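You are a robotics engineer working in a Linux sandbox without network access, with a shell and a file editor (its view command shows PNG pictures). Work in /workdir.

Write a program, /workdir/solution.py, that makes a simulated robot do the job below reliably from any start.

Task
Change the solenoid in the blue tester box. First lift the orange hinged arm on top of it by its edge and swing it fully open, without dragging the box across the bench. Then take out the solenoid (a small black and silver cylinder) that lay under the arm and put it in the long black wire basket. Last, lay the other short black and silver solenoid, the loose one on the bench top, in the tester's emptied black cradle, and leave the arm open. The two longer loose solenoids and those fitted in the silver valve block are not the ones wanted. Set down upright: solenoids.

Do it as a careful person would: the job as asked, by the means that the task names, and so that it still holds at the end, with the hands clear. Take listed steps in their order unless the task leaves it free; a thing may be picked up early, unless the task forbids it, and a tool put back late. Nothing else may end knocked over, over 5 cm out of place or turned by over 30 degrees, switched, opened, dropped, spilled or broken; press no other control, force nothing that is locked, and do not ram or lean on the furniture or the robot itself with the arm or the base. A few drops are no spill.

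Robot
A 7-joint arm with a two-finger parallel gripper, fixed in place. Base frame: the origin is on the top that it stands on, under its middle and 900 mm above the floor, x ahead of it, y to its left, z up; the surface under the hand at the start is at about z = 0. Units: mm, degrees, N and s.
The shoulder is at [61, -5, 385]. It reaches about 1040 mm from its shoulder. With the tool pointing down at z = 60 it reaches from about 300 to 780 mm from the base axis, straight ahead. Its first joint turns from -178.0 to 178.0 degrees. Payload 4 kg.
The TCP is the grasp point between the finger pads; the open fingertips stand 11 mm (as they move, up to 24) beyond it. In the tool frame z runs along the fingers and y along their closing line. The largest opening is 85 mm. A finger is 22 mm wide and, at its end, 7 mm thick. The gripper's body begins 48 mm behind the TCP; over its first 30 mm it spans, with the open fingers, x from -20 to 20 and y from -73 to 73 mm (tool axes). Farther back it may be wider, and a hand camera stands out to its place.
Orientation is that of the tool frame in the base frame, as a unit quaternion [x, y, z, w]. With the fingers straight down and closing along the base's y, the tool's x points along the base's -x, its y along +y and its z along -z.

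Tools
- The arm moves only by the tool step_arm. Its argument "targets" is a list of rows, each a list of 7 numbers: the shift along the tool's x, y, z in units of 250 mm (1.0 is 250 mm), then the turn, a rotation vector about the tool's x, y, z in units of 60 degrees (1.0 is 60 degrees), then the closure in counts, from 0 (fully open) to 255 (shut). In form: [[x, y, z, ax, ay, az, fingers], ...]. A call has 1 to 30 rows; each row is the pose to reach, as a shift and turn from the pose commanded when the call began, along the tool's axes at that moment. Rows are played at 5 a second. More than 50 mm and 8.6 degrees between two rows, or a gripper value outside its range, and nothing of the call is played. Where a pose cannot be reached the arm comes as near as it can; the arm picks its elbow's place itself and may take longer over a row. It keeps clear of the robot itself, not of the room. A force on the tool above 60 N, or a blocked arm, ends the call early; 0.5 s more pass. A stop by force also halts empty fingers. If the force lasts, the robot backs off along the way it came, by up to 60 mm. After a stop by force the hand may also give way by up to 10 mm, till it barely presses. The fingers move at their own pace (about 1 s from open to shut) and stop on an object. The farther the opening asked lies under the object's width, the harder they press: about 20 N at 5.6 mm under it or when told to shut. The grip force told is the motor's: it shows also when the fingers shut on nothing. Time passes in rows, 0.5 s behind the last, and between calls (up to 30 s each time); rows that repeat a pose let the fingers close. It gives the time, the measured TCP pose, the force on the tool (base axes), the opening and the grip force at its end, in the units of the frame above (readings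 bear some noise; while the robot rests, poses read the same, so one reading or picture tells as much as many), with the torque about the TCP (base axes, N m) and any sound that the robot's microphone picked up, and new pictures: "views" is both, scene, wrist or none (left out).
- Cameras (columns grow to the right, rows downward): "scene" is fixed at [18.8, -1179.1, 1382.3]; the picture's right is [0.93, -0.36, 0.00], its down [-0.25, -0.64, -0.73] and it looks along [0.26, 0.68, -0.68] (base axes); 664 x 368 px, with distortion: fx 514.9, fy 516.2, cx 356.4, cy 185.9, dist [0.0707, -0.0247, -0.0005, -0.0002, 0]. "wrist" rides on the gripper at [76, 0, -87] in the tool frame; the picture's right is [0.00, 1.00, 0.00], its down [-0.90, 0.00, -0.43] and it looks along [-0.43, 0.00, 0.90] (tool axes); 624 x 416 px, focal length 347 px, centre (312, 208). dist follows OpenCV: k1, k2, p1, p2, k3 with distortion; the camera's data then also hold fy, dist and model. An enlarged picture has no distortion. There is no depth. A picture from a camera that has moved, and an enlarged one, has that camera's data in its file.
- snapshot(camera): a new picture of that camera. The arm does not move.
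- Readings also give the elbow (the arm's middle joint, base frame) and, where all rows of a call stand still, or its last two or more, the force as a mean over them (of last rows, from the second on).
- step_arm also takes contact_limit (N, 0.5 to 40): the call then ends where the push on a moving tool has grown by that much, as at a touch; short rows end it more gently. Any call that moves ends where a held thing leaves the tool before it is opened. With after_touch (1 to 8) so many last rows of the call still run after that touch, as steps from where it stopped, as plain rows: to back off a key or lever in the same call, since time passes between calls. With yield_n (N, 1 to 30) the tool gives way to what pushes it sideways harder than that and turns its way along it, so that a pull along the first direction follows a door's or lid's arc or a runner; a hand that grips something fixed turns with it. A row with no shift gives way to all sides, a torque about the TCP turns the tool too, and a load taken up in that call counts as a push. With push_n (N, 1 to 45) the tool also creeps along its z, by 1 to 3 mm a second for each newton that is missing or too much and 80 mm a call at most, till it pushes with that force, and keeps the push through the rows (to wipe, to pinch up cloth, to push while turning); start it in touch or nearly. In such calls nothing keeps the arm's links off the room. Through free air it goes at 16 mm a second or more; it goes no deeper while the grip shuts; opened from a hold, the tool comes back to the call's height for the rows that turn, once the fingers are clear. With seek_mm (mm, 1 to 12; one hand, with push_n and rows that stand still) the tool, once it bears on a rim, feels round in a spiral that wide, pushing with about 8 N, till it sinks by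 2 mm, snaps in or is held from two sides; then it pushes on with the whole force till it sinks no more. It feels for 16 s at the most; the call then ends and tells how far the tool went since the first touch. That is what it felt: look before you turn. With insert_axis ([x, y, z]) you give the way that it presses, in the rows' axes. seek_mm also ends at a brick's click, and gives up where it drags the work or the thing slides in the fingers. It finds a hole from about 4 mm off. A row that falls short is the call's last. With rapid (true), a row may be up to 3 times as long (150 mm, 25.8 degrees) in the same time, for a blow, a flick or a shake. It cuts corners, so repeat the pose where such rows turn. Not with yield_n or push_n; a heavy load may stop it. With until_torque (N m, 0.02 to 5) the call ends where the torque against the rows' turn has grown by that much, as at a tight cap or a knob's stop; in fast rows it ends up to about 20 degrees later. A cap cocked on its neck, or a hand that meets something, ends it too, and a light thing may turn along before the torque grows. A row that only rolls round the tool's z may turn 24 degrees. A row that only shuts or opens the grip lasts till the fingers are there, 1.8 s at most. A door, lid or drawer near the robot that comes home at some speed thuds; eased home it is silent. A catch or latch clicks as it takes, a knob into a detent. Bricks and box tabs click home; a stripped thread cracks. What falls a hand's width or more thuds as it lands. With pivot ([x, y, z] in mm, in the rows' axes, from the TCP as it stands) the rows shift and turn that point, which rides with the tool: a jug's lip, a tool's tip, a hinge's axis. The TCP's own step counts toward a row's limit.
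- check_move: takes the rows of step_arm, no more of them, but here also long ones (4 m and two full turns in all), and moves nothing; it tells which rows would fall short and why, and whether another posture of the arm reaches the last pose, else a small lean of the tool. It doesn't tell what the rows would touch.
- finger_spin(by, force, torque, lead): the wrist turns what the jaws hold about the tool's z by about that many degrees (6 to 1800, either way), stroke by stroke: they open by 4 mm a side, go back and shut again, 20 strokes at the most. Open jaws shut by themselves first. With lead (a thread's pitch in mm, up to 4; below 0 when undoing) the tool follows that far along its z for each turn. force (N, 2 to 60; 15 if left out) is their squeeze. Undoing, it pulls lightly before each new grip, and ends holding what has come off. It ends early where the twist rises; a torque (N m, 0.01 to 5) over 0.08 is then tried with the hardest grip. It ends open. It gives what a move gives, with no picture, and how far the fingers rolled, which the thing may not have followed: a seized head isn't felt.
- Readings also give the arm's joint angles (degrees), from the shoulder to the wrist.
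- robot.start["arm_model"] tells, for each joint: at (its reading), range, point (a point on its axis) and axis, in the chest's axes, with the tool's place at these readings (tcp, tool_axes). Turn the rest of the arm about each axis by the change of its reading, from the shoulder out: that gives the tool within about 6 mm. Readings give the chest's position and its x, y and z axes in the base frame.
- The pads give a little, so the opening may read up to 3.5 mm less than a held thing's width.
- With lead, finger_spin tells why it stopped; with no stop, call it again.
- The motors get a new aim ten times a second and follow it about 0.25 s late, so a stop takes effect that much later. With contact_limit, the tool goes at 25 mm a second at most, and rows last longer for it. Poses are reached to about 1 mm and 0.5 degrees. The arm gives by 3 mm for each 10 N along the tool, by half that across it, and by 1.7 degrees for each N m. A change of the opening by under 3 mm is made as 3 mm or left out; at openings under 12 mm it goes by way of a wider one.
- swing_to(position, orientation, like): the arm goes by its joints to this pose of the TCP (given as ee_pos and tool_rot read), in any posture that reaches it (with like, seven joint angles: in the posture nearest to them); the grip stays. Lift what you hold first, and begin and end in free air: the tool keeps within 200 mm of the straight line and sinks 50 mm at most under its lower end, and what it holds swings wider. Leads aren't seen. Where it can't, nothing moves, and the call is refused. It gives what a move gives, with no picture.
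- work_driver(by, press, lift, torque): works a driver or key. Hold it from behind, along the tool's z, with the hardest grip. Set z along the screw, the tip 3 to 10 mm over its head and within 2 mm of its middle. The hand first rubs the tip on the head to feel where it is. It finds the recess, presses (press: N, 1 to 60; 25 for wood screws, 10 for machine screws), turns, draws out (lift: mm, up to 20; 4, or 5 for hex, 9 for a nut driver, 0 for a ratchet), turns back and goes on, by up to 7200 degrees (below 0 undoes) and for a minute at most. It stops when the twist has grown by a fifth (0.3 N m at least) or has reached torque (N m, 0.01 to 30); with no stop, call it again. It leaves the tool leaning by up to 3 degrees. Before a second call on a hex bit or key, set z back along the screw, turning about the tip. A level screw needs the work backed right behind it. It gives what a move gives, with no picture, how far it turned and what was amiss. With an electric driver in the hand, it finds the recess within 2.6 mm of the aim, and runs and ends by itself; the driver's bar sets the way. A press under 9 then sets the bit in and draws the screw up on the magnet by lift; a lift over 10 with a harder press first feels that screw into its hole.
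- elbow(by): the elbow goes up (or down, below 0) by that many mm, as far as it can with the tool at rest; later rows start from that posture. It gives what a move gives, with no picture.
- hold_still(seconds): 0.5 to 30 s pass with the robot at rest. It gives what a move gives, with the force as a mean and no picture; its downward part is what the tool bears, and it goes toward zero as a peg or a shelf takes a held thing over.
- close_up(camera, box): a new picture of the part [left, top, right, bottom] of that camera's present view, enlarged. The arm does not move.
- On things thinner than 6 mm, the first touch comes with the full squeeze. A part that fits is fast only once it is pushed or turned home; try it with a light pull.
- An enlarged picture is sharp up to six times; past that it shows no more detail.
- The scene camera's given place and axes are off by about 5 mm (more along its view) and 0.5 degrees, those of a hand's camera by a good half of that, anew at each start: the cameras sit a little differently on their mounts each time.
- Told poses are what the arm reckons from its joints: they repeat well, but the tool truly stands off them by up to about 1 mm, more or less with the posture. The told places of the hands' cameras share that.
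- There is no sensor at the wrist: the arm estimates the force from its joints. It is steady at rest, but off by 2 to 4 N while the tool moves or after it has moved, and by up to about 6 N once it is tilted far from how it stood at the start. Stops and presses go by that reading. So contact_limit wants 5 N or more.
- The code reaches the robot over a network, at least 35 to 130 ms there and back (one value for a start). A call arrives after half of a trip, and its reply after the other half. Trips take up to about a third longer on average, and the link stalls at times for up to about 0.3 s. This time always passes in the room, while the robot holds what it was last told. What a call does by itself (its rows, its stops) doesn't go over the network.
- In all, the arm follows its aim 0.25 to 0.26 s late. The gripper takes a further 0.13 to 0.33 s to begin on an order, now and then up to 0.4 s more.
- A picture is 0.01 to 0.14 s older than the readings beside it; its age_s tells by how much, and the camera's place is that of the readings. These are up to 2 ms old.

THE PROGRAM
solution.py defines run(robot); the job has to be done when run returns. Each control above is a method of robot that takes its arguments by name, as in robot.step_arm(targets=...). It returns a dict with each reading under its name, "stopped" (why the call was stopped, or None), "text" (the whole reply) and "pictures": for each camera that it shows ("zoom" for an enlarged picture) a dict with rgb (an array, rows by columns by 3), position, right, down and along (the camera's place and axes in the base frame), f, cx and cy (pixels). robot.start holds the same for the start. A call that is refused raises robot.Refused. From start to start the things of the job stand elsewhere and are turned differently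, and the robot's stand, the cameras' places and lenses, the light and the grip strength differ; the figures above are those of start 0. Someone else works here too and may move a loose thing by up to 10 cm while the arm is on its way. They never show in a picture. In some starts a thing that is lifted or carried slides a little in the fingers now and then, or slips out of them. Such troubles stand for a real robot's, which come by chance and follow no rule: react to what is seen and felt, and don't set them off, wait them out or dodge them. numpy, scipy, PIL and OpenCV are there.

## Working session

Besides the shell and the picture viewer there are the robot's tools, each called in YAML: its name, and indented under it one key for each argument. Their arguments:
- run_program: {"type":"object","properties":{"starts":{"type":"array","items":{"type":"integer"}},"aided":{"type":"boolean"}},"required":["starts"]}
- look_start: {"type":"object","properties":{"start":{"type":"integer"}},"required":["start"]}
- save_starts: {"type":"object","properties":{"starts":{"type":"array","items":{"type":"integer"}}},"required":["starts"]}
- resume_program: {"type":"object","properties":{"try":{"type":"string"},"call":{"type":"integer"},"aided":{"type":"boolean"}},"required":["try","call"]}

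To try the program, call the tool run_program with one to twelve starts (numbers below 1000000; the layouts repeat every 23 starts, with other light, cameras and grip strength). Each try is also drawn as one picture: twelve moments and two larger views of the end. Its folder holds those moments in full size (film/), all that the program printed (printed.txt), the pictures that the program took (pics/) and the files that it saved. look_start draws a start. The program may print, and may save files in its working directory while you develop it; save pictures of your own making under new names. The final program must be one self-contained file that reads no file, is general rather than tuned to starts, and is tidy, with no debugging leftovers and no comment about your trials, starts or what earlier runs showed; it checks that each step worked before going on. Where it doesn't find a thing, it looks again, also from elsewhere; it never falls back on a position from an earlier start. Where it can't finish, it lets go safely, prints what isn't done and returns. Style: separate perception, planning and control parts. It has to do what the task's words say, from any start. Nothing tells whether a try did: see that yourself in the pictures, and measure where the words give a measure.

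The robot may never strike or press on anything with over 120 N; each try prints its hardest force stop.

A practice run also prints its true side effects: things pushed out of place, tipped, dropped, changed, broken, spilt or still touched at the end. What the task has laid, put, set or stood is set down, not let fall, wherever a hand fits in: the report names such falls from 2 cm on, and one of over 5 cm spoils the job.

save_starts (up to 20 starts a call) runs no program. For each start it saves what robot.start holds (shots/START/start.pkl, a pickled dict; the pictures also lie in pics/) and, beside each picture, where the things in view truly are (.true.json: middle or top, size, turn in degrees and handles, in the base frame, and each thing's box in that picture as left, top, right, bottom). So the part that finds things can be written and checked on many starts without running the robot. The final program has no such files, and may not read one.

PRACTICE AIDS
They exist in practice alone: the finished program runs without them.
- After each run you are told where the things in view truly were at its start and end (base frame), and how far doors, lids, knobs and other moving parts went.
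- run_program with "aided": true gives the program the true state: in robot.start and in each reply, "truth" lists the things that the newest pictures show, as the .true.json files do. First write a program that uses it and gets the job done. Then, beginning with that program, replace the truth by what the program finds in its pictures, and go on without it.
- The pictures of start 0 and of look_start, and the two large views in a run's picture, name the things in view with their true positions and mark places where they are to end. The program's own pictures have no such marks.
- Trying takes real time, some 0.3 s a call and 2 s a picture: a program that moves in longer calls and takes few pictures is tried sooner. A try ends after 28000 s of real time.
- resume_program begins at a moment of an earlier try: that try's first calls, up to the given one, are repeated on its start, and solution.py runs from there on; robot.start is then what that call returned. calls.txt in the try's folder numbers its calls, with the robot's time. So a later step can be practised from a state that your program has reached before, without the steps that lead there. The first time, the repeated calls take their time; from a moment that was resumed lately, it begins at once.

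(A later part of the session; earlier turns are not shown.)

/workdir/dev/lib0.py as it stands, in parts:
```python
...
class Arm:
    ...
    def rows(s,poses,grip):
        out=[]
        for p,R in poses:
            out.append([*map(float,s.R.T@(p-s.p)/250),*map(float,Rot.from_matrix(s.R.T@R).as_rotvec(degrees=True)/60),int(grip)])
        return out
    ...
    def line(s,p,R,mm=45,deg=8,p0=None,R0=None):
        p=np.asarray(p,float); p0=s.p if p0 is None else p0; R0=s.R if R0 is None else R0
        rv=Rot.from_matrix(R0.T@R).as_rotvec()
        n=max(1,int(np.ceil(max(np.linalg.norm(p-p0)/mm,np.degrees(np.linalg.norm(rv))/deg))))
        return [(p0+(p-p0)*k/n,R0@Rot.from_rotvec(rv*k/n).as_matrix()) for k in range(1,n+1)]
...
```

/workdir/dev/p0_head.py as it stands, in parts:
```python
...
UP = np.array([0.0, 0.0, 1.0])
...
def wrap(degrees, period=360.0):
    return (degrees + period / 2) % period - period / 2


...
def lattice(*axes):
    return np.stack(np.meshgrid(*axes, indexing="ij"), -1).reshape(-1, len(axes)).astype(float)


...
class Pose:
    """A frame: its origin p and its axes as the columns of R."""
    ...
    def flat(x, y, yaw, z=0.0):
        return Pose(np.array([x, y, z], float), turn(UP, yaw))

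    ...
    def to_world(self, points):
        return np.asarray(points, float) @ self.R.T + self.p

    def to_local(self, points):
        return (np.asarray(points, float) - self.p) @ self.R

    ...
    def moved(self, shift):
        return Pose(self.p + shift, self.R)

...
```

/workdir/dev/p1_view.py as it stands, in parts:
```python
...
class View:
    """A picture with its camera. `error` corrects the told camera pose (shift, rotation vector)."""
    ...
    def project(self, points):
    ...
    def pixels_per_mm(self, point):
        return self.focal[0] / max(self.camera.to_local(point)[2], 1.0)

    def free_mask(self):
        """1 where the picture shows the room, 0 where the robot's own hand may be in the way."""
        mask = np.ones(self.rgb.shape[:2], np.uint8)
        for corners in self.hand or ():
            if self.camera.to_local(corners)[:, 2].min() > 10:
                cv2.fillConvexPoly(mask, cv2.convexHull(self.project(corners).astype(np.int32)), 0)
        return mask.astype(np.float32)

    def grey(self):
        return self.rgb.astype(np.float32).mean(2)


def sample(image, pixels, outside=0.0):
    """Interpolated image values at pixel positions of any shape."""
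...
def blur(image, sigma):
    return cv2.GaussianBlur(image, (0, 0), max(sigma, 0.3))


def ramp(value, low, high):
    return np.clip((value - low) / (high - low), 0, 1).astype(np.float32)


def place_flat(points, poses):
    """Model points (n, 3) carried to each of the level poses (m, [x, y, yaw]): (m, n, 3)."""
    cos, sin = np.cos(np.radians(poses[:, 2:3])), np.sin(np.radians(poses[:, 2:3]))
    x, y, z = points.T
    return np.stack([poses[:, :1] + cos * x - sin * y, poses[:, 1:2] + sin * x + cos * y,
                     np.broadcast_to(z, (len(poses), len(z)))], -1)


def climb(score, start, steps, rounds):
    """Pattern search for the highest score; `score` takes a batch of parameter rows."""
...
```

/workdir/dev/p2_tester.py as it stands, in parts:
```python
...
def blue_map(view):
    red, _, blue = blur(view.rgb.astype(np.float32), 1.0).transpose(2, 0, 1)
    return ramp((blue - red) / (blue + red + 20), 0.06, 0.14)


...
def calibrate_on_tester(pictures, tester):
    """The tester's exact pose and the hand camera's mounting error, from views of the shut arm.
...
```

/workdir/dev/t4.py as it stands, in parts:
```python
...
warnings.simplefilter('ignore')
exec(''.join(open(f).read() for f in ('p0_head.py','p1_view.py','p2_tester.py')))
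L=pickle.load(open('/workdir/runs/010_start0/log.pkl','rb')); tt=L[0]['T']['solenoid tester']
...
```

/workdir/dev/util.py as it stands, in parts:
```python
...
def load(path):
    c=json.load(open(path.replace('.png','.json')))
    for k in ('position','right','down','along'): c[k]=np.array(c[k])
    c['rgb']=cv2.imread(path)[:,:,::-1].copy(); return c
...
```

View /workdir/m.png

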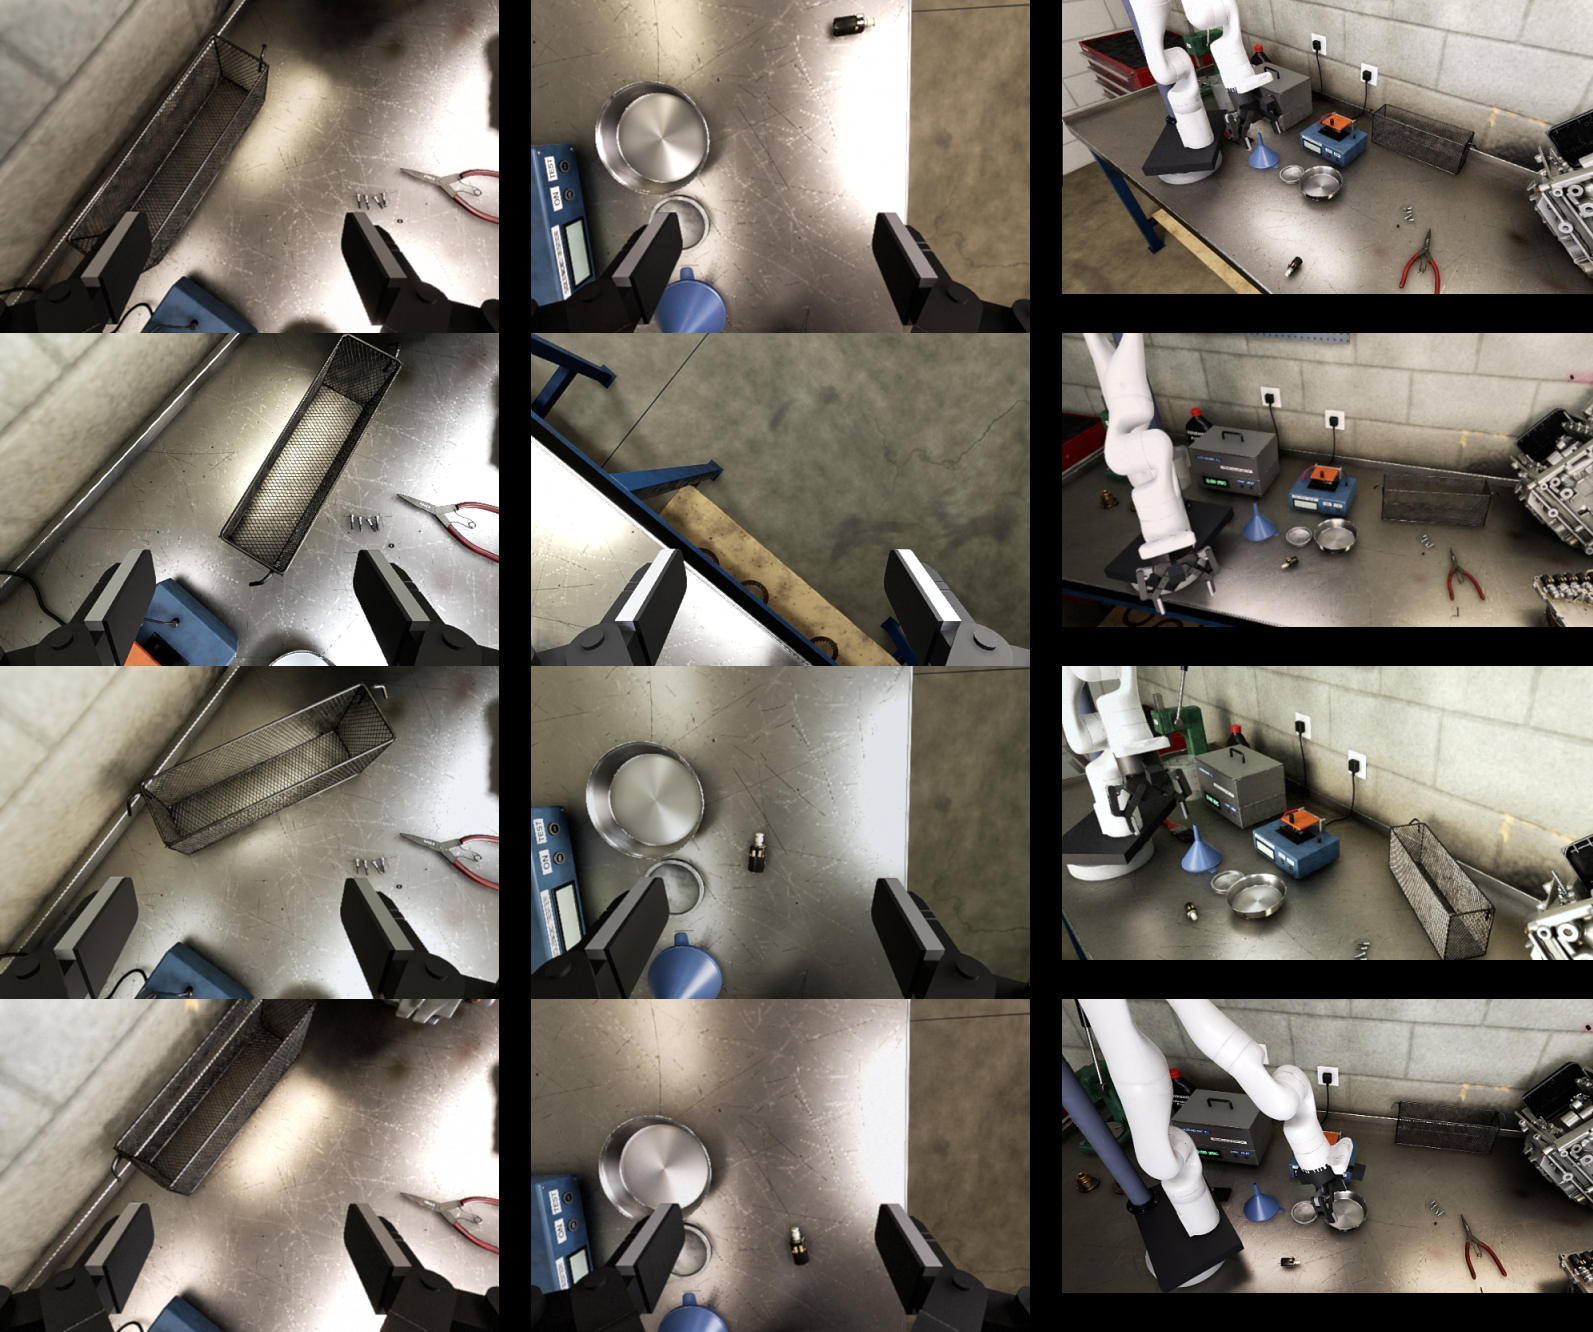

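```bash
cd /workdir/dev; python3 - <<'E'
s=open('p0_head.py').read()
s=s.rstrip('\n')+'''


class Basket:
    """Origin on the bench under its middle, x along it. Sizes are to the middle of its frame wires."""
    HALF_LENGTH, HALF_WIDTH, RIM, FLOOR_RING, WIRE = 180.5, 48.5, 137.0, 3.0, 2.5
    FLOOR = 5.0


'''
open('p0_head.py','w').write(s)
s=open('p1_view.py').read()
s=s.replace('''    def grey(self):
        return self.rgb.astype(np.float32).mean(2)
''','''    def brightness(self):
        """Log brightness, so that differences are contrasts; NaN where the hand is in the way."""
        return np.where(self.free_mask() > 0, np.log(self.rgb.astype(np.float32).mean(2) + 12), np.float32("nan"))
''')
open('p1_view.py','w').write(s)
E
cat > p3_basket.py <<'E'
# ---- the basket -----------------------------------------------------------------------

def basket_frame(count):
    """The twelve frame wires: points along each (12, count, 3) and its two faces' normals (12, 2, 3)."""
    half = np.array([Basket.HALF_LENGTH, Basket.HALF_WIDTH, (Basket.RIM - Basket.FLOOR_RING) / 2])
    middle = UP * (Basket.RIM + Basket.FLOOR_RING) / 2
    wires, normals = [], []
    for along, (first, second) in enumerate(((1, 2), (0, 2), (0, 1))):
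        for one, other in itertools.product((-1, 1), repeat=2):
            pair = np.array([np.eye(3)[first] * one, np.eye(3)[second] * other])
            steps = np.linspace(-0.85, 0.85, count)[:, None] * np.eye(3)[along]
            wires.append(middle + half * (pair.sum(0) + steps))
            normals.append(pair)
    return np.array(wires), np.array(normals)


def on_outline(view, wires, normals, poses):
    """For each level pose, which of the wires lie on the basket's outline: (m, 12)."""
    to_eye = view.camera.p - place_flat(wires.mean(1), poses)
    facing = [(place_flat(normals[:, k], poses * [0, 0, 1]) * to_eye).sum(-1) > 0 for k in (0, 1)]
    return facing[0] != facing[1]


def guess_baskets(view):
    """Rough poses of long, grey-black boxes of the basket's size in the arm's reach, best first."""
    places = lattice(np.arange(-1200, 1201, 20), np.arange(-1200, 1201, 20), [Basket.RIM / 2])
    pixels = view.project(places)
    distance = np.hypot(places[:, 0], places[:, 1])
    places = places[(distance > 400) & (distance < 1150) & ((pixels > 0) & (pixels < view.size)).all(1)]
    if not len(places):
        return []
    scale = np.median([view.pixels_per_mm(place) for place in places])
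    light, tint = blur(view.brightness(), 3 * scale), blur(blue_map(view), 3 * scale)
    wires, normals = basket_frame(6)
    outward = normals.sum(1)[:, None]
    weights = np.repeat([2.0, 1.0, 1.0], 4)

    def score(poses, gap=9):
        seen = lambda image, points: sample(image, view.project(place_flat(points.reshape(-1, 3), poses)),
                                            np.nan).reshape(len(poses), 12, -1)
        inner = wires - gap * outward
        contrast = np.clip(seen(light, wires + gap * outward) - seen(light, inner), -0.3, 0.45) - seen(tint, inner)
        per_wire = np.nan_to_num(contrast, nan=0.05).mean(2)
        share = on_outline(view, wires, normals, poses) * weights
        return (np.minimum(per_wire, 0.3) * share).sum(1) / share.sum(1)

    grid = [np.column_stack([places[:, :2], np.full(len(places), yaw)]) for yaw in np.arange(0, 180, 7.5)]
    scores = np.concatenate([score(poses) for poses in grid])
    peaks = distinct_peaks(np.vstack(grid), scores, np.array([60, 60, 20]), 10)
    found = [climb(lambda poses: score(poses) + score(poses, 4), peak, (8, 8, 3), 2) for peak in peaks]
    found = distinct_peaks(*map(np.array, zip(*found)), np.array([120, 120, 30]), 3)
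    return [Pose.flat(*values) for values in found]


def fit_basket(view, guess):
    """The basket's exact pose from its frame wires, seen from above; None if they are not there."""
    scale = view.pixels_per_mm(guess.p + UP * Basket.RIM)
    light = view.brightness()
    wires, normals = basket_frame(24)
    wires, normals = wires[:8], normals[:8]
    sideways = normals[:, :1]
    weights = np.array([1, 3, 1, 3, 0.5, 1.5, 0.5, 1.5])

    def wire_contrasts(image, poses, gap):
        seen = lambda points: sample(image, view.project(place_flat(points.reshape(-1, 3), poses)),
                                     np.nan).reshape(len(poses), 8, -1)
        wire = np.minimum(seen(wires + 1.3 * sideways), seen(wires - 1.3 * sideways))
        wire = (wire + seen(wires + 1.3 * sideways) + seen(wires - 1.3 * sideways)) / 3
        outer, inner = (np.nan_to_num(np.clip(seen(wires + sign * gap * sideways) - wire, -0.8, 0.8)).mean(2)
                        for sign in (1, -1))
        return 0.7 * outer + 0.3 * inner

    rough, fine = blur(light, 2.0 * scale), blur(light, 0.6 * scale)
    shifts = lattice(np.arange(-72, 73, 6), np.arange(-60, 61, 5), [0])
    grid = [np.column_stack([guess.to_world(shifts)[:, :2], np.full(len(shifts), guess.yaw + yaw)])
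            for yaw in np.arange(-14, 15, 2.0)]
    scores = np.concatenate([wire_contrasts(rough, poses, 8) @ weights for poses in grid])
    peaks = distinct_peaks(np.vstack(grid), scores, np.array([10, 10, 3]), 6)
    best, _ = max((climb(lambda poses: wire_contrasts(fine, poses, 4.5) @ weights, peak, (2, 2, 0.7), 4)
                   for peak in peaks), key=lambda result: result[1])
    return Pose.flat(*best), wire_contrasts(fine, best[None], 4.5)[0]


E
cat >> p1_view.py <<'E'
def distinct_peaks(rows, scores, spacing, count):
    """The best-scoring parameter rows, no two of them within `spacing` in every parameter."""
    peaks, scores = [], np.array(scores, float)
    while len(peaks) < count and np.isfinite(scores).any():
        peaks.append(rows[np.argmax(scores)])
        scores[(np.abs(rows - peaks[-1]) < spacing).all(1)] = -np.inf
    return peaks


E
cat > t5.py <<'E'
import pickle,json,time,glob,warnings
exec(''.join(open(f).read() for f in ('p0_head.py','p1_view.py','p2_tester.py','p3_basket.py')))
LAY={0:(802,-19,173),1:(868,-75,-57),2:(920,-75,-38),3:(952,-55,149),4:(916,-106,-30),5:(875,51,-42),6:(916,-198,-75),7:(890,-99,-25),8:(969,-99,-46),17:(969,-99,-46),9:(914,-107,147),10:(851,-83,130),11:(880,-60,-61),12:(833,-171,-59),13:(914,-174,-30),14:(875,-109,104),15:(875,-100,120),16:(898,-28,-46),18:(956,-143,-35),19:(871,-94,-83),20:(819,-160,122),21:(870,-45,137),22:(779,474,-171)}
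def err(g,s,r=0):
    x,y,a=LAY[s%23]; d=Pose.flat(x,y,a).to_local(g.p); return tuple(round(float(v),r) if r else int(round(v)) for v in (d[0],d[1],wrap(g.yaw-a,180)))
if __name__=='__main__':
  t0=time.time()
  for s in range(40):
    d=pickle.load(open(f'/workdir/shots/{s}/start.pkl','rb'))
    G=[err(g,s) for g in guess_baskets(View(d['pictures']['scene']))]
    k=[i for i,g in enumerate(G) if abs(g[0])<70 and abs(g[1])<60 and abs(g[2])<14]
    print(s,(k[0],G[k[0]]) if k else ('MISS',G[0]),end=' | ')
  print(time.time()-t0)
  for s in (21,22,6,8):
    L=pickle.load(open(f'/workdir/runs/009_start{s}/log.pkl','rb')); tt=L[0]['T']['solenoid tester']
    t,e,m=calibrate_on_tester([l['pics']['zoom'] for l in L if l['tag']=='cal'],Pose.flat(tt['centre'][0]+4,tt['centre'][1]-3,tt['yaw']+3))
    v=View([l for l in L if l['tag']=='bask_over'][0]['pics']['wrist'],e); G=guess_baskets(v); print(s,[err(g,s) for g in G])
    v=View([l for l in L if l['tag']=='bask'][0]['pics']['wrist'],e); t0=time.time(); b,c=fit_basket(v,G[0]); print(err(b,s,1),c.round(2),time.time()-t0)
E
python3 t5.py 2>&1 | grep -v Warn
```

```text
0 ('MISS', (-349, -30, 31)) | 1 (1, (0, -9, 9)) | 2 (0, (-2, 2, 4)) | 3 (0, (-9, 0, -4)) | 4 (1, (-2, -13, 0)) | 5 (0, (-6, -15, 4)) | 6 ('MISS', (-1457, -686, -2)) | 7 ('MISS', (-505, 359, -36)) | 8 (1, (0, -24, 7)) | 9 (0, (-2, 29, -9)) | 10 (0, (12, 4, -4)) | 11 ('MISS', (-1302, -417, 0)) | 12 ('MISS', (-770, -150, -84)) | 13 (0, (-1, -26, -6)) | 14 ('MISS', (735, 249, -14)) | 15 ('MISS', (1510, 231, -18)) | 16 (0, (16, -1, -5)) | 17 ('MISS', (-1625, 55, -26)) | 18 (0, (-1, -12, -2)) | 19 ('MISS', (-482, -395, -49)) | 20 (0, (-14, 8, 1)) | 21 (1, (0, 9, 4)) | 22 (1, (-3, 11, 2)) | 23 ('MISS', (541, -388, 49)) | 24 ('MISS', (-573, -201, -86)) | 25 (0, (2, -10, -1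)) | 26 (0, (-20, 17, 6)) | 27 (0, (2, -11, -3)) | 28 (0, (5, -16, 2)) | 29 ('MISS', (-813, -772, 9)) | 30 ('MISS', (262, -73, -88)) | 31 (0, (9, -10, 2)) | 32 (0, (-19, 41, -10)) | 33 (0, (-2, 37, 5)) | 34 ('MISS', (-1422, -470, 10)) | 35 ('MISS', (-1538, -169, -14)) | 36 (0, (2, 8, 3)) | 37 ('MISS', (1385, 853, 2)) | 38 ('MISS', (1107, 261, 40)) | 39 (0, (10, -18, 2)) | 62.50558018684387
21 [(42, 11, -4), (-226, 28, -32), (47, -165, -88)]
(1.7, 1.1, 0.2) [0.06 0.43 0.46 0.57 0.48 0.51 0.73 0.71] 0.4535844326019287
22 [(7, -3, 0), (140, 223, -90), (164, 45, -82)]
(2.6, -1.2, 0.2) [0.41 0.67 0.19 0.45 0.42 0.01 0.25 0.64] 0.41172289848327637
6 [(-316, -73, 34), (-1, -12, 0), (-56, -155, -58)]
(-275.0, -110.2, 44.9) [-0.    0.04  0.01  0.08  0.02  0.22  0.    0.  ] 0.39935731887817383
8 [(-15, 35, 1), (-342, -22, 4), (111, -36, -36)]
(-0.0, 0.7, 0.1) [ 0.2   0.28  0.24  0.53 -0.08  0.53  0.49  0.71] 0.4054689407348633
```

```bash
cd /workdir/dev; cat > t6.py <<'E'
import pickle
exec(''.join(open(f).read() for f in ('p0_head.py','p1_view.py','p2_tester.py','p3_basket.py')))
ims=[]
def tex(v):
    g=v.rgb.astype(np.float32).mean(2); L=np.log(g+25)
    e=np.abs(blur(L,0.5)-blur(L,1.6)); e=cv2.medianBlur(np.clip(blur(e,1.0)*2500,0,255).astype(np.uint8),15)
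    return cv2.copyMakeBorder(e,0,416-e.shape[0],0,664-e.shape[1],0)
for s in (21,22,6,8):
    L=pickle.load(open(f'/workdir/runs/009_start{s}/log.pkl','rb'))
    ims.append(np.hstack([tex(View([l for l in L if l['tag']==t][0]['pics'][c])) for t,c in (('bask_over','wrist'),('bask','wrist'),('sol_over','scene'))]))
cv2.imwrite('/workdir/m.png',cv2.resize(np.vstack(ims),None,fx=.55,fy=.55,interpolation=cv2.INTER_AREA))
E
python3 t6.py
```

```text
(no output)
```

View /workdir/m.png

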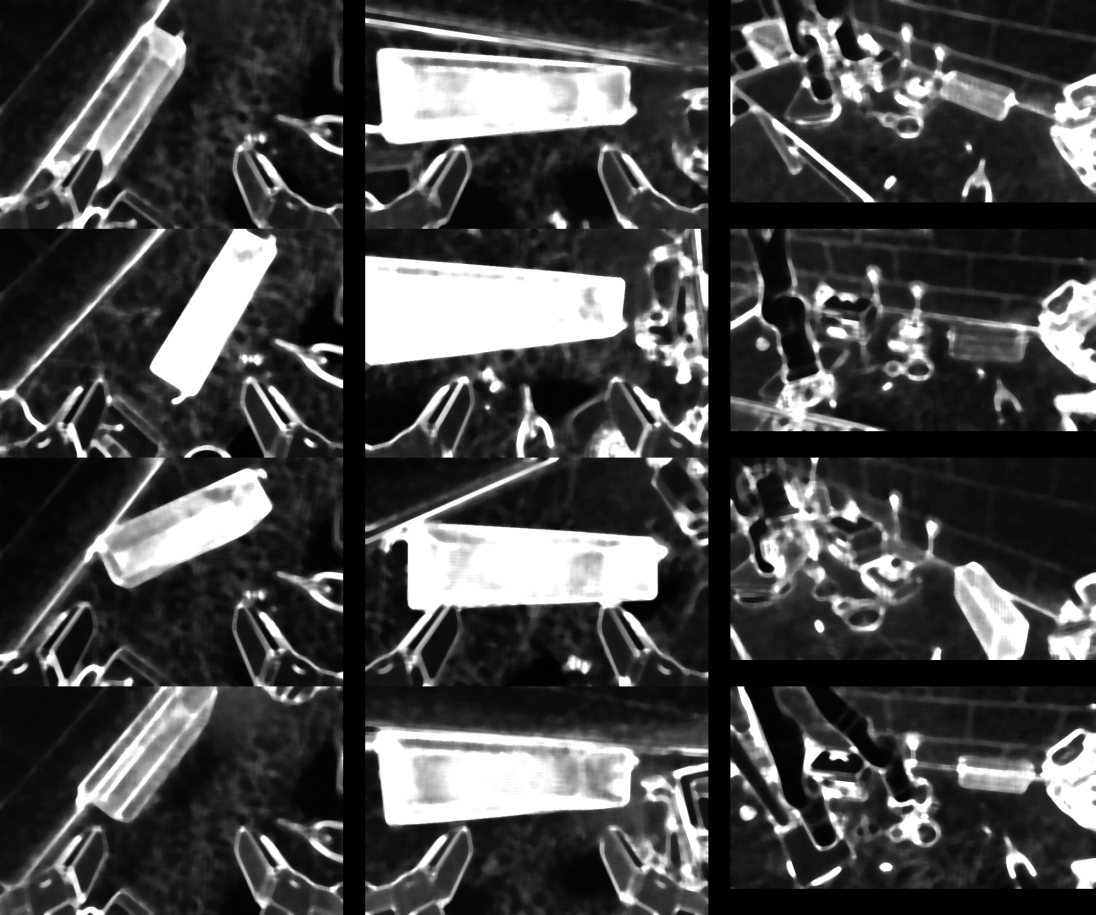

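```bash
cd /workdir/dev; python3 - <<'E'
s=open('p3_basket.py').read()
a=s.index('def guess_baskets'); b=s.index('def fit_basket')
s=s[:a]+'''def mesh_map(view):
    """Near 1 where the picture is filled with fine pattern, 0 where it is plain, NaN behind the hand."""
    light = np.log(view.rgb.astype(np.float32).mean(2) + 25)
    grain = blur(np.abs(blur(light, 0.5) - blur(light, 1.6)), 1.0)
    grain = cv2.medianBlur(np.clip(grain * 2500, 1, 255).astype(np.uint8), 11).astype(np.float32)
    mesh = ramp(np.log(grain / np.percentile(grain, 35)), 0.5, 1.5) * (1 - blue_map(view))
    return np.where(view.free_mask() > 0, mesh, np.float32("nan"))


def guess_baskets(view):
    """Rough poses of dark, finely patterned boxes of the basket's size in the arm's reach, best first."""
    places = lattice(np.arange(-1200, 1201, 25), np.arange(-1200, 1201, 25), [Basket.RIM / 2])
    mesh = mesh_map(view)
    distance = np.hypot(places[:, 0], places[:, 1])
    places = places[(distance > 400) & (distance < 1150) & (sample(blur(np.nan_to_num(mesh), 5), view.project(places)) > 0.3)]
    if not len(places):
        return []
    light = blur(view.brightness(), 3 * np.median([view.pixels_per_mm(place) for place in places]))
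    wires, normals = basket_frame(6)
    inner, outer = (wires + gap * normals.sum(1)[:, None] for gap in (-10, 14))
    volume = lattice(np.linspace(-160, 160, 8), (-25, 25), (25, 70, 115))

    def score(poses):
        seen = lambda image, points: sample(image, view.project(place_flat(points.reshape(-1, 3), poses)),
                                            np.nan).reshape((len(poses),) + points.shape[:-1])
        darker = np.clip(seen(light, outer) - seen(light, inner), -0.4, 0.4)
        per_wire = np.nan_to_num(seen(mesh, inner) - seen(mesh, outer) + darker, nan=0.2).mean(2)
        share = on_outline(view, wires, normals, poses) * np.repeat([2.0, 1.0, 1.0], 4)
        return (per_wire * share).sum(1) / share.sum(1) + np.nan_to_num(seen(mesh, volume), nan=0.5).mean(1)

    grid = [np.column_stack([places[:, :2], np.full(len(places), yaw)]) for yaw in range(0, 180, 9)]
    peaks = distinct_peaks(np.vstack(grid), np.concatenate([score(poses) for poses in grid]), (60, 60, 20), 8)
    rows, scores = map(np.array, zip(*(climb(score, peak, (10, 10, 4), 3) for peak in peaks)))
    guess_baskets.scores=np.sort(scores)[::-1]
    return [Pose.flat(*row) for row in distinct_peaks(rows, np.where(scores > 1.0, scores, -np.inf), (150, 150, 180), 2)]


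'''+s[b:]
open('p3_basket.py','w').write(s)
t=open('t5.py').read()
t=t.replace("print(s,(k[0],G[k[0]]) if k else ('MISS',G[0]),end=' | ')","print(s,(k[0],G[k[0]]) if k else ('MISS',G[:1]),guess_baskets.scores[0].round(2),end=' | ')").replace("print(s,[err(g,s) for g in G])","print(s,[err(g,s) for g in G],guess_baskets.scores.round(2))")
open('t5.py','w').write(t)
E
python3 t5.py 2>&1 | grep -v Warn
```

```text
0 (0, (5, -24, 1)) 1.76 | 1 (0, (5, 2, -2)) 1.89 | 2 (0, (-1, 5, 3)) 2.08 | 3 (0, (-9, -5, 4)) 1.85 | 4 (0, (-3, 8, -3)) 2.01 | 5 (0, (-2, -13, -1)) 2.07 | 6 (0, (-16, 1, 6)) 1.76 | 7 (0, (-5, -37, 1)) 2.07 | 8 (0, (-11, -5, 3)) 1.86 | 9 (0, (-8, 10, -5)) 1.96 | 10 (0, (18, 6, -1)) 1.97 | 11 (0, (-13, -18, 5)) 1.9 | 12 (0, (5, -4, 3)) 2.0 | 13 (0, (-1, 4, 2)) 2.01 | 14 (0, (1, 0, 2)) 2.15 | 15 (0, (1, -9, 7)) 1.77 | 16 (0, (1, -2, -2)) 1.76 | 17 (0, (3, 2, -1)) 2.0 | 18 (0, (6, -10, -4)) 2.0 | 19 (0, (13, -8, 3)) 2.07 | 20 (0, (-14, 11, 5)) 2.09 | 21 (0, (2, 5, -2)) 2.1 | 22 ('MISS', [(1489, -533, -61)]) 1.66 | 23 (0, (9, 5, 3)) 1.98 | 24 (0, (1, 11, -4)) 1.94 | 25 (0, (-5, -10, 2)) 2.0 | 26 (0, (-22, 7, -7)) 2.03 | 27 (0, (8, -6, -4)) 2.07 | 28 (0, (0, -15, 0)) 2.0 | 29 (0, (20, -30, 4)) 1.74 | 30 (0, (-21, -19, 1)) 1.82 | 31 (0, (-2, -18, 3)) 2.1 | 32 (1, (-19, 33, 4)) 1.77 | 33 (0, (-4, 21, 0)) 1.71 | 34 (0, (-27, -28, -2)) 1.92 | 35 (0, (-4, -4, 4)) 1.95 | 36 (0, (3, 12, -1)) 1.96 | 37 (0, (-15, 17, 2)) 1.85 | 38 (0, (-6, 29, 1)) 1.89 | 39 (0, (14, -14, 1)) 2.04 | 30.34938907623291
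21 [(-10, 4, -1), (-219, -91, 49)] [1.91 1.79 1.71 1.45 1.43 1.4  1.21 1.17]
(1.9, 1.2, 0.2) [0.07 0.43 0.46 0.58 0.42 0.56 0.72 0.71] 0.6176526546478271
22 [(7, 0, -2), (7, 0, -2)] [2.13 2.13 1.78 1.63 1.59 1.47 1.26 1.18]
(-22.9, -1.1, 0.3) [ 0.24  0.39  0.38  0.65  0.   -0.01  0.05  0.39] 0.5791950225830078
6 [(9, -11, 1), (-180, 6, 30)] [2.09 2.09 2.09 2.09 1.68 1.32 1.22 1.21]
(0.4, -0.6, 0.9) [0.35 0.49 0.14 0.55 0.77 0.73 0.45 0.73] 0.5946455001831055
8 [(-13, -7, 2), (-246, -29, 2)] [1.98 1.98 1.67 1.61 1.52 1.3  1.24 1.19]
(-0.2, 13.1, -0.1) [ 0.06  0.31 -0.02  0.4  -0.09  0.44  0.38  0.62] 0.595973014831543
```

```bash
cd /workdir/dev; cat > t7.py <<'E'
from t5 import *
import matplotlib; matplotlib.use('Agg'); import matplotlib.pyplot as plt
fig,ax=plt.subplots(4,4,figsize=(14,9))
for i,s in enumerate((21,22,6,8)):
    L=pickle.load(open(f'/workdir/runs/009_start{s}/log.pkl','rb')); tt=L[0]['T']['solenoid tester']
    t,e,m=calibrate_on_tester([l['pics']['zoom'] for l in L if l['tag']=='cal'],Pose.flat(tt['centre'][0]+4,tt['centre'][1]-3,tt['yaw']+3))
    v=View([l for l in L if l['tag']=='bask'][0]['pics']['wrist'],e); B=Pose.flat(*LAY[s]); I=v.brightness()
    print(s,[err(g,s,1) for g in guess_baskets(v)])
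    d=np.arange(-14,14,.25)
    for j,(sg,z) in enumerate(((1,137),(-1,137),(1,3),(-1,3))):
        for x0 in (-150,-50,50):
            P=lattice(d+48.5,np.arange(x0,x0+100,1.),[z])[:,[1,0,2]]*[1,sg,1]
            ax[i,j].plot(d,np.nanmean(sample(I,v.project(B.to_world(P)),np.nan).reshape(len(d),-1),1))
        ax[i,j].grid(); ax[i,j].set_title(f'{s} side {sg} z {z}',fontsize=8)
plt.tight_layout(); plt.savefig('/workdir/m.png',dpi=80)
E
python3 t7.py 2>&1 | grep -v Warn
```

```text
Traceback (most recent call last):
  File "/workdir/dev/t7.py", line 2, in <module>
    import matplotlib; matplotlib.use('Agg'); import matplotlib.pyplot as plt
    ^^^^^^^^^^^^^^^^^
ModuleNotFoundError: No module named 'matplotlib'
```

View /workdir/m.png

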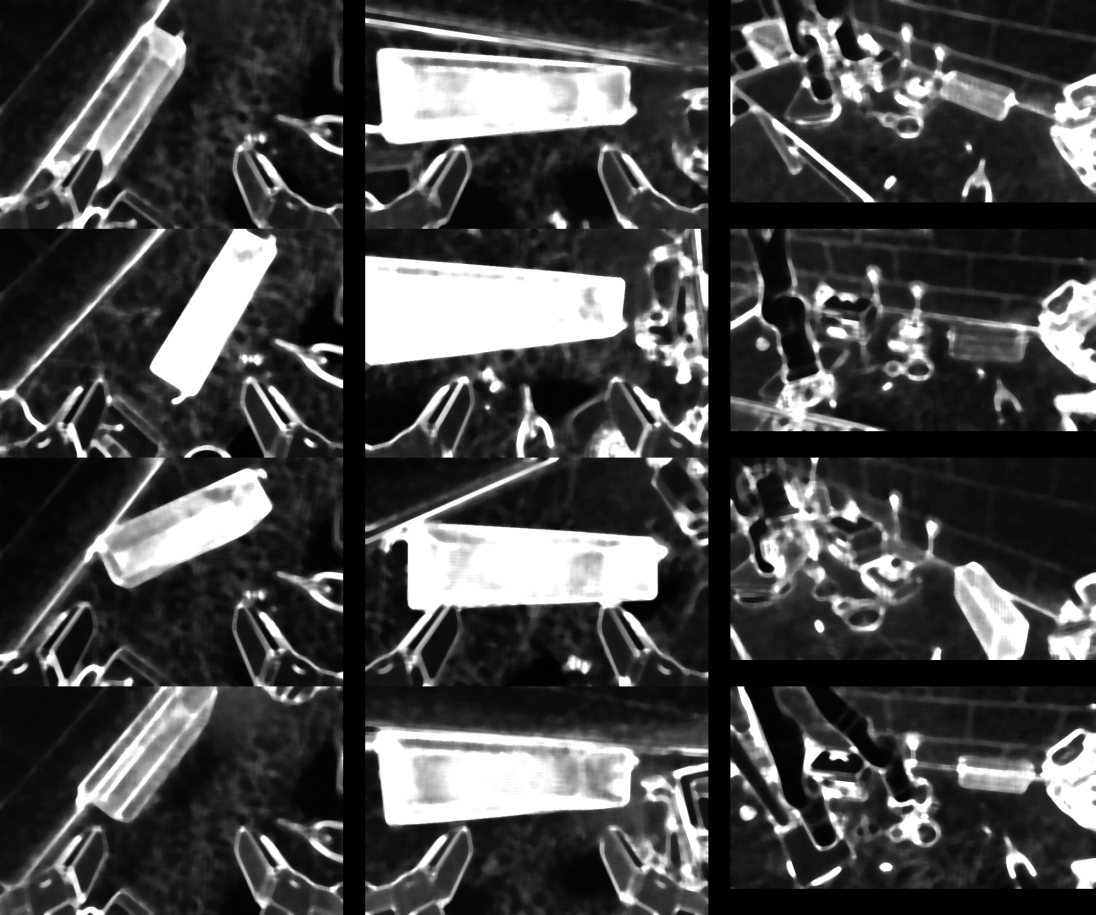

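```bash
cd /workdir/dev; cat > t7.py <<'E'
from t5 import *
im=np.full((4*200,4*290,3),255,np.uint8)
for i,s in enumerate((21,22,6,8)):
    L=pickle.load(open(f'/workdir/runs/009_start{s}/log.pkl','rb')); tt=L[0]['T']['solenoid tester']
    t,e,m=calibrate_on_tester([l['pics']['zoom'] for l in L if l['tag']=='cal'],Pose.flat(tt['centre'][0]+4,tt['centre'][1]-3,tt['yaw']+3))
    v=View([l for l in L if l['tag']=='bask'][0]['pics']['wrist'],e); B=Pose.flat(*LAY[s]); I=v.brightness()
    print(s,[err(g,s,1) for g in guess_baskets(v)],B.to_local(v.camera.p).round())
    d=np.arange(-14,14,.25)
    for j,(sg,z) in enumerate(((1,137),(-1,137),(1,3),(-1,3))):
        for k in (-10,-5,0,5,10): cv2.line(im,(j*290+145+k*10,i*200+15),(j*290+145+k*10,i*200+195),(200,200,200) if k else (90,90,90))
        for x0,col in ((-150,(0,0,255)),(-50,(0,160,0)),(50,(255,0,0))):
            P=lattice(d+48.5,np.arange(x0,x0+100,1.),[z])[:,[1,0,2]]*[1,sg,1]
            y=np.nan_to_num(np.nanmean(sample(I,v.project(B.to_world(P)),np.nan).reshape(len(d),-1),1),nan=3)
            cv2.polylines(im,[np.c_[j*290+145+d*10,i*200+195-(y-2.8)*62].astype(np.int32)],False,col)
        cv2.putText(im,f'{s} side {sg} z {z}',(j*290+5,i*200+12),0,.4,(0,0,0))
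cv2.imwrite('/workdir/m.png',im)
E
python3 t7.py 2>&1 | grep -v Warn
```

```text
21 [(-10.4, 7.4, -1.0)] [115.  -5. 393.]
22 [(3.8, -1.6, -4.0), (3.8, -1.6, -4.0)] [120. -18. 378.]
6 [(11.3, -4.1, 3.0), (-145.5, 9.5, -8.0)] [-96. -12. 396.]
8 [(11.9, 7.3, 1.0), (-176.0, 35.8, -35.0)] [-114.   -2.  393.]
```

View /workdir/m.png

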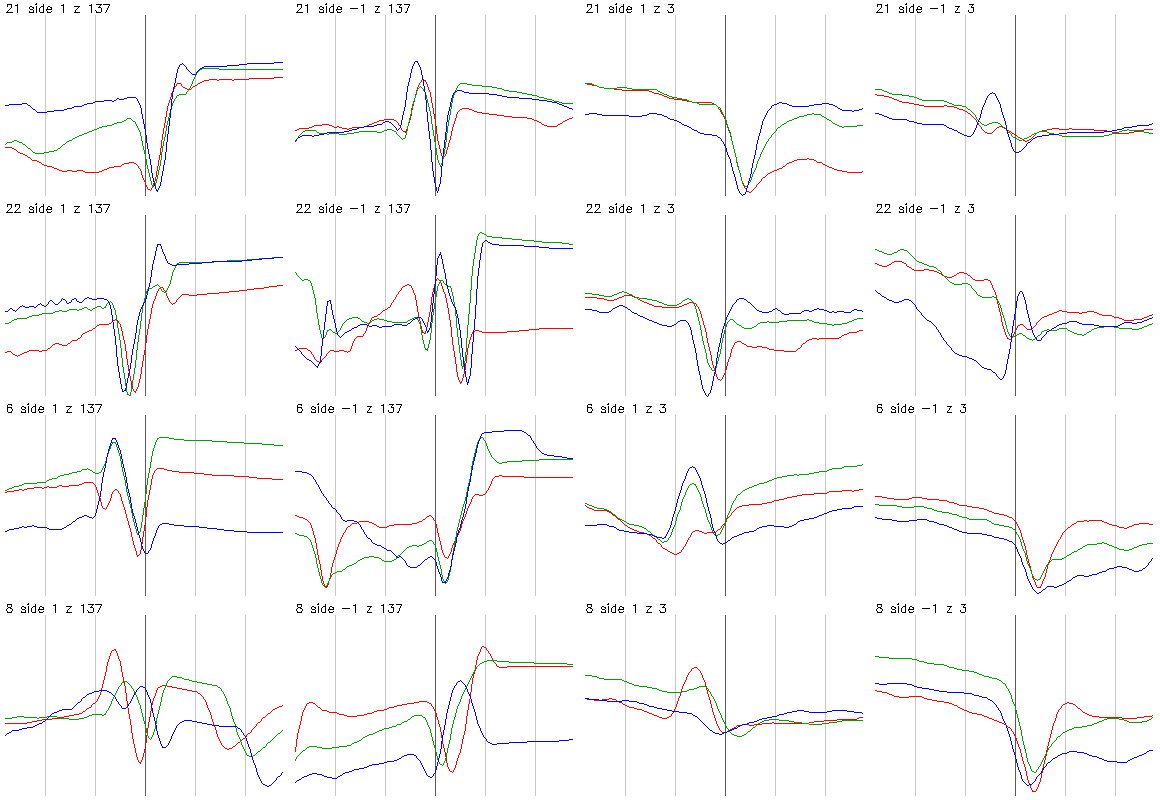

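```bash
cd /workdir/dev; sed -i 's/180.5, 48.5, 137.0, 3.0, 2.5/180.5, 48.5, 139.0, 3.0, 2.5/' p0_head.py; python3 - <<'E'
s=open('p3_basket.py').read()
b=s.index('def fit_basket')
s=s[:b]+'''def wire_pair(view, light, pose, half_gap, half_length, reach):
    """Shift along the pose's y, and strength, of the best pair of frame wires running along its x."""
    shifts = np.arange(-reach - 8, reach + 8.1, 0.5)
    band = np.where(np.abs(np.arange(-8, 8.1, 0.5)) <= 3, 1 / 13, -0.5 / 20)
    responses = []
    for z, side in itertools.product((Basket.RIM, Basket.FLOOR_RING), (-1, 1)):
        points = lattice(side * half_gap + shifts, np.linspace(-half_length, half_length, 120), [z])[:, [1, 0, 2]]
        steps = np.gradient(sample(light, view.project(pose.to_world(points)), np.nan).reshape(len(shifts), 3, 40), axis=0)
        energy = np.sqrt(np.abs(np.nan_to_num(steps).mean(2))).mean(1)
        responses.append(np.convolve(energy, band, "valid"))
    rim, floor = np.reshape(responses, (2, 2, -1))
    strength = rim.min(0) + 0.5 * rim.mean(0) + 0.5 * floor.mean(0)
    return shifts[16 + np.argmax(strength)], strength.max()


def fit_basket(view, guess):
    """The basket's exact pose from its frame wires, seen from above; None if they are not there."""
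    light, pose = view.brightness(), guess
    for yaws, reach in ((np.arange(-8, 8.1, 0.8), 22), (np.arange(-0.6, 0.7, 0.2), 4)):
        turned = [Pose.flat(*pose.p[:2], pose.yaw + yaw) for yaw in yaws]
        fits = [wire_pair(view, light, each, Basket.HALF_WIDTH, 160, reach) for each in turned]
        best = int(np.argmax([strength for _, strength in fits]))
        pose = turned[best].moved(turned[best].R[:, 1] * fits[best][0])
        along, _ = wire_pair(view, light, Pose.flat(*pose.p[:2], pose.yaw - 90), Basket.HALF_LENGTH, 36, 35)
        pose = pose.moved(pose.R[:, 0] * along)
    return pose, (fits[best][1],_)


'''
open('p3_basket.py','w').write(s)
E
cat > t7.py <<'E'
from t5 import *
for i,s in enumerate((21,22,6,8)):
    L=pickle.load(open(f'/workdir/runs/009_start{s}/log.pkl','rb')); tt=L[0]['T']['solenoid tester']
    t,e,m=calibrate_on_tester([l['pics']['zoom'] for l in L if l['tag']=='cal'],Pose.flat(tt['centre'][0]+4,tt['centre'][1]-3,tt['yaw']+3))
    for tag in ('bask','bask_over'):
        v=View([l for l in L if l['tag']==tag][0]['pics']['wrist'],e); t0=time.time()
        print(s,tag,[(err(b,s,1),np.round(c,2).tolist()) for b,c in [fit_basket(v,g) for g in guess_baskets(v)]],round(time.time()-t0,1))
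E
python3 t7.py 2>&1 | grep -v Warn
```

```text
21 bask [((1.6, 1.4, 0.4), [0.68, 0.56])] 0.2
21 bask_over [((0.7, 3.1, 0.0), [0.51, 0.22]), ((-258.0, -114.1, 56.2), [0.06, 0.04])] 0.2
22 bask [((1.1, -1.0, -0.2), [0.78, 0.37]), ((1.1, -1.0, -0.2), [0.78, 0.37])] 0.2
22 bask_over [((1.6, 0.7, -0.4), [0.64, 0.67]), ((1.1, 0.3, -0.2), [0.64, 0.66])] 0.3
6 bask [((-0.9, -2.6, 0.0), [0.67, 0.59]), ((-210.5, -2.5, 0.0), [0.35, 0.04])] 0.2
6 bask_over [((-1.1, -3.2, -0.2), [0.53, 0.48]), ((-197.9, -32.6, 30.0), [0.14, 0.11])] 0.3
8 bask [((0.9, -1.3, 0.6), [0.66, 0.56]), ((-225.5, 68.3, -30.2), [0.07, 0.06])] 0.2
8 bask_over [((1.2, -2.9, 0.4), [0.49, 0.1]), ((133.6, 65.4, 48.6), [0.07, 0.03])] 0.3
```

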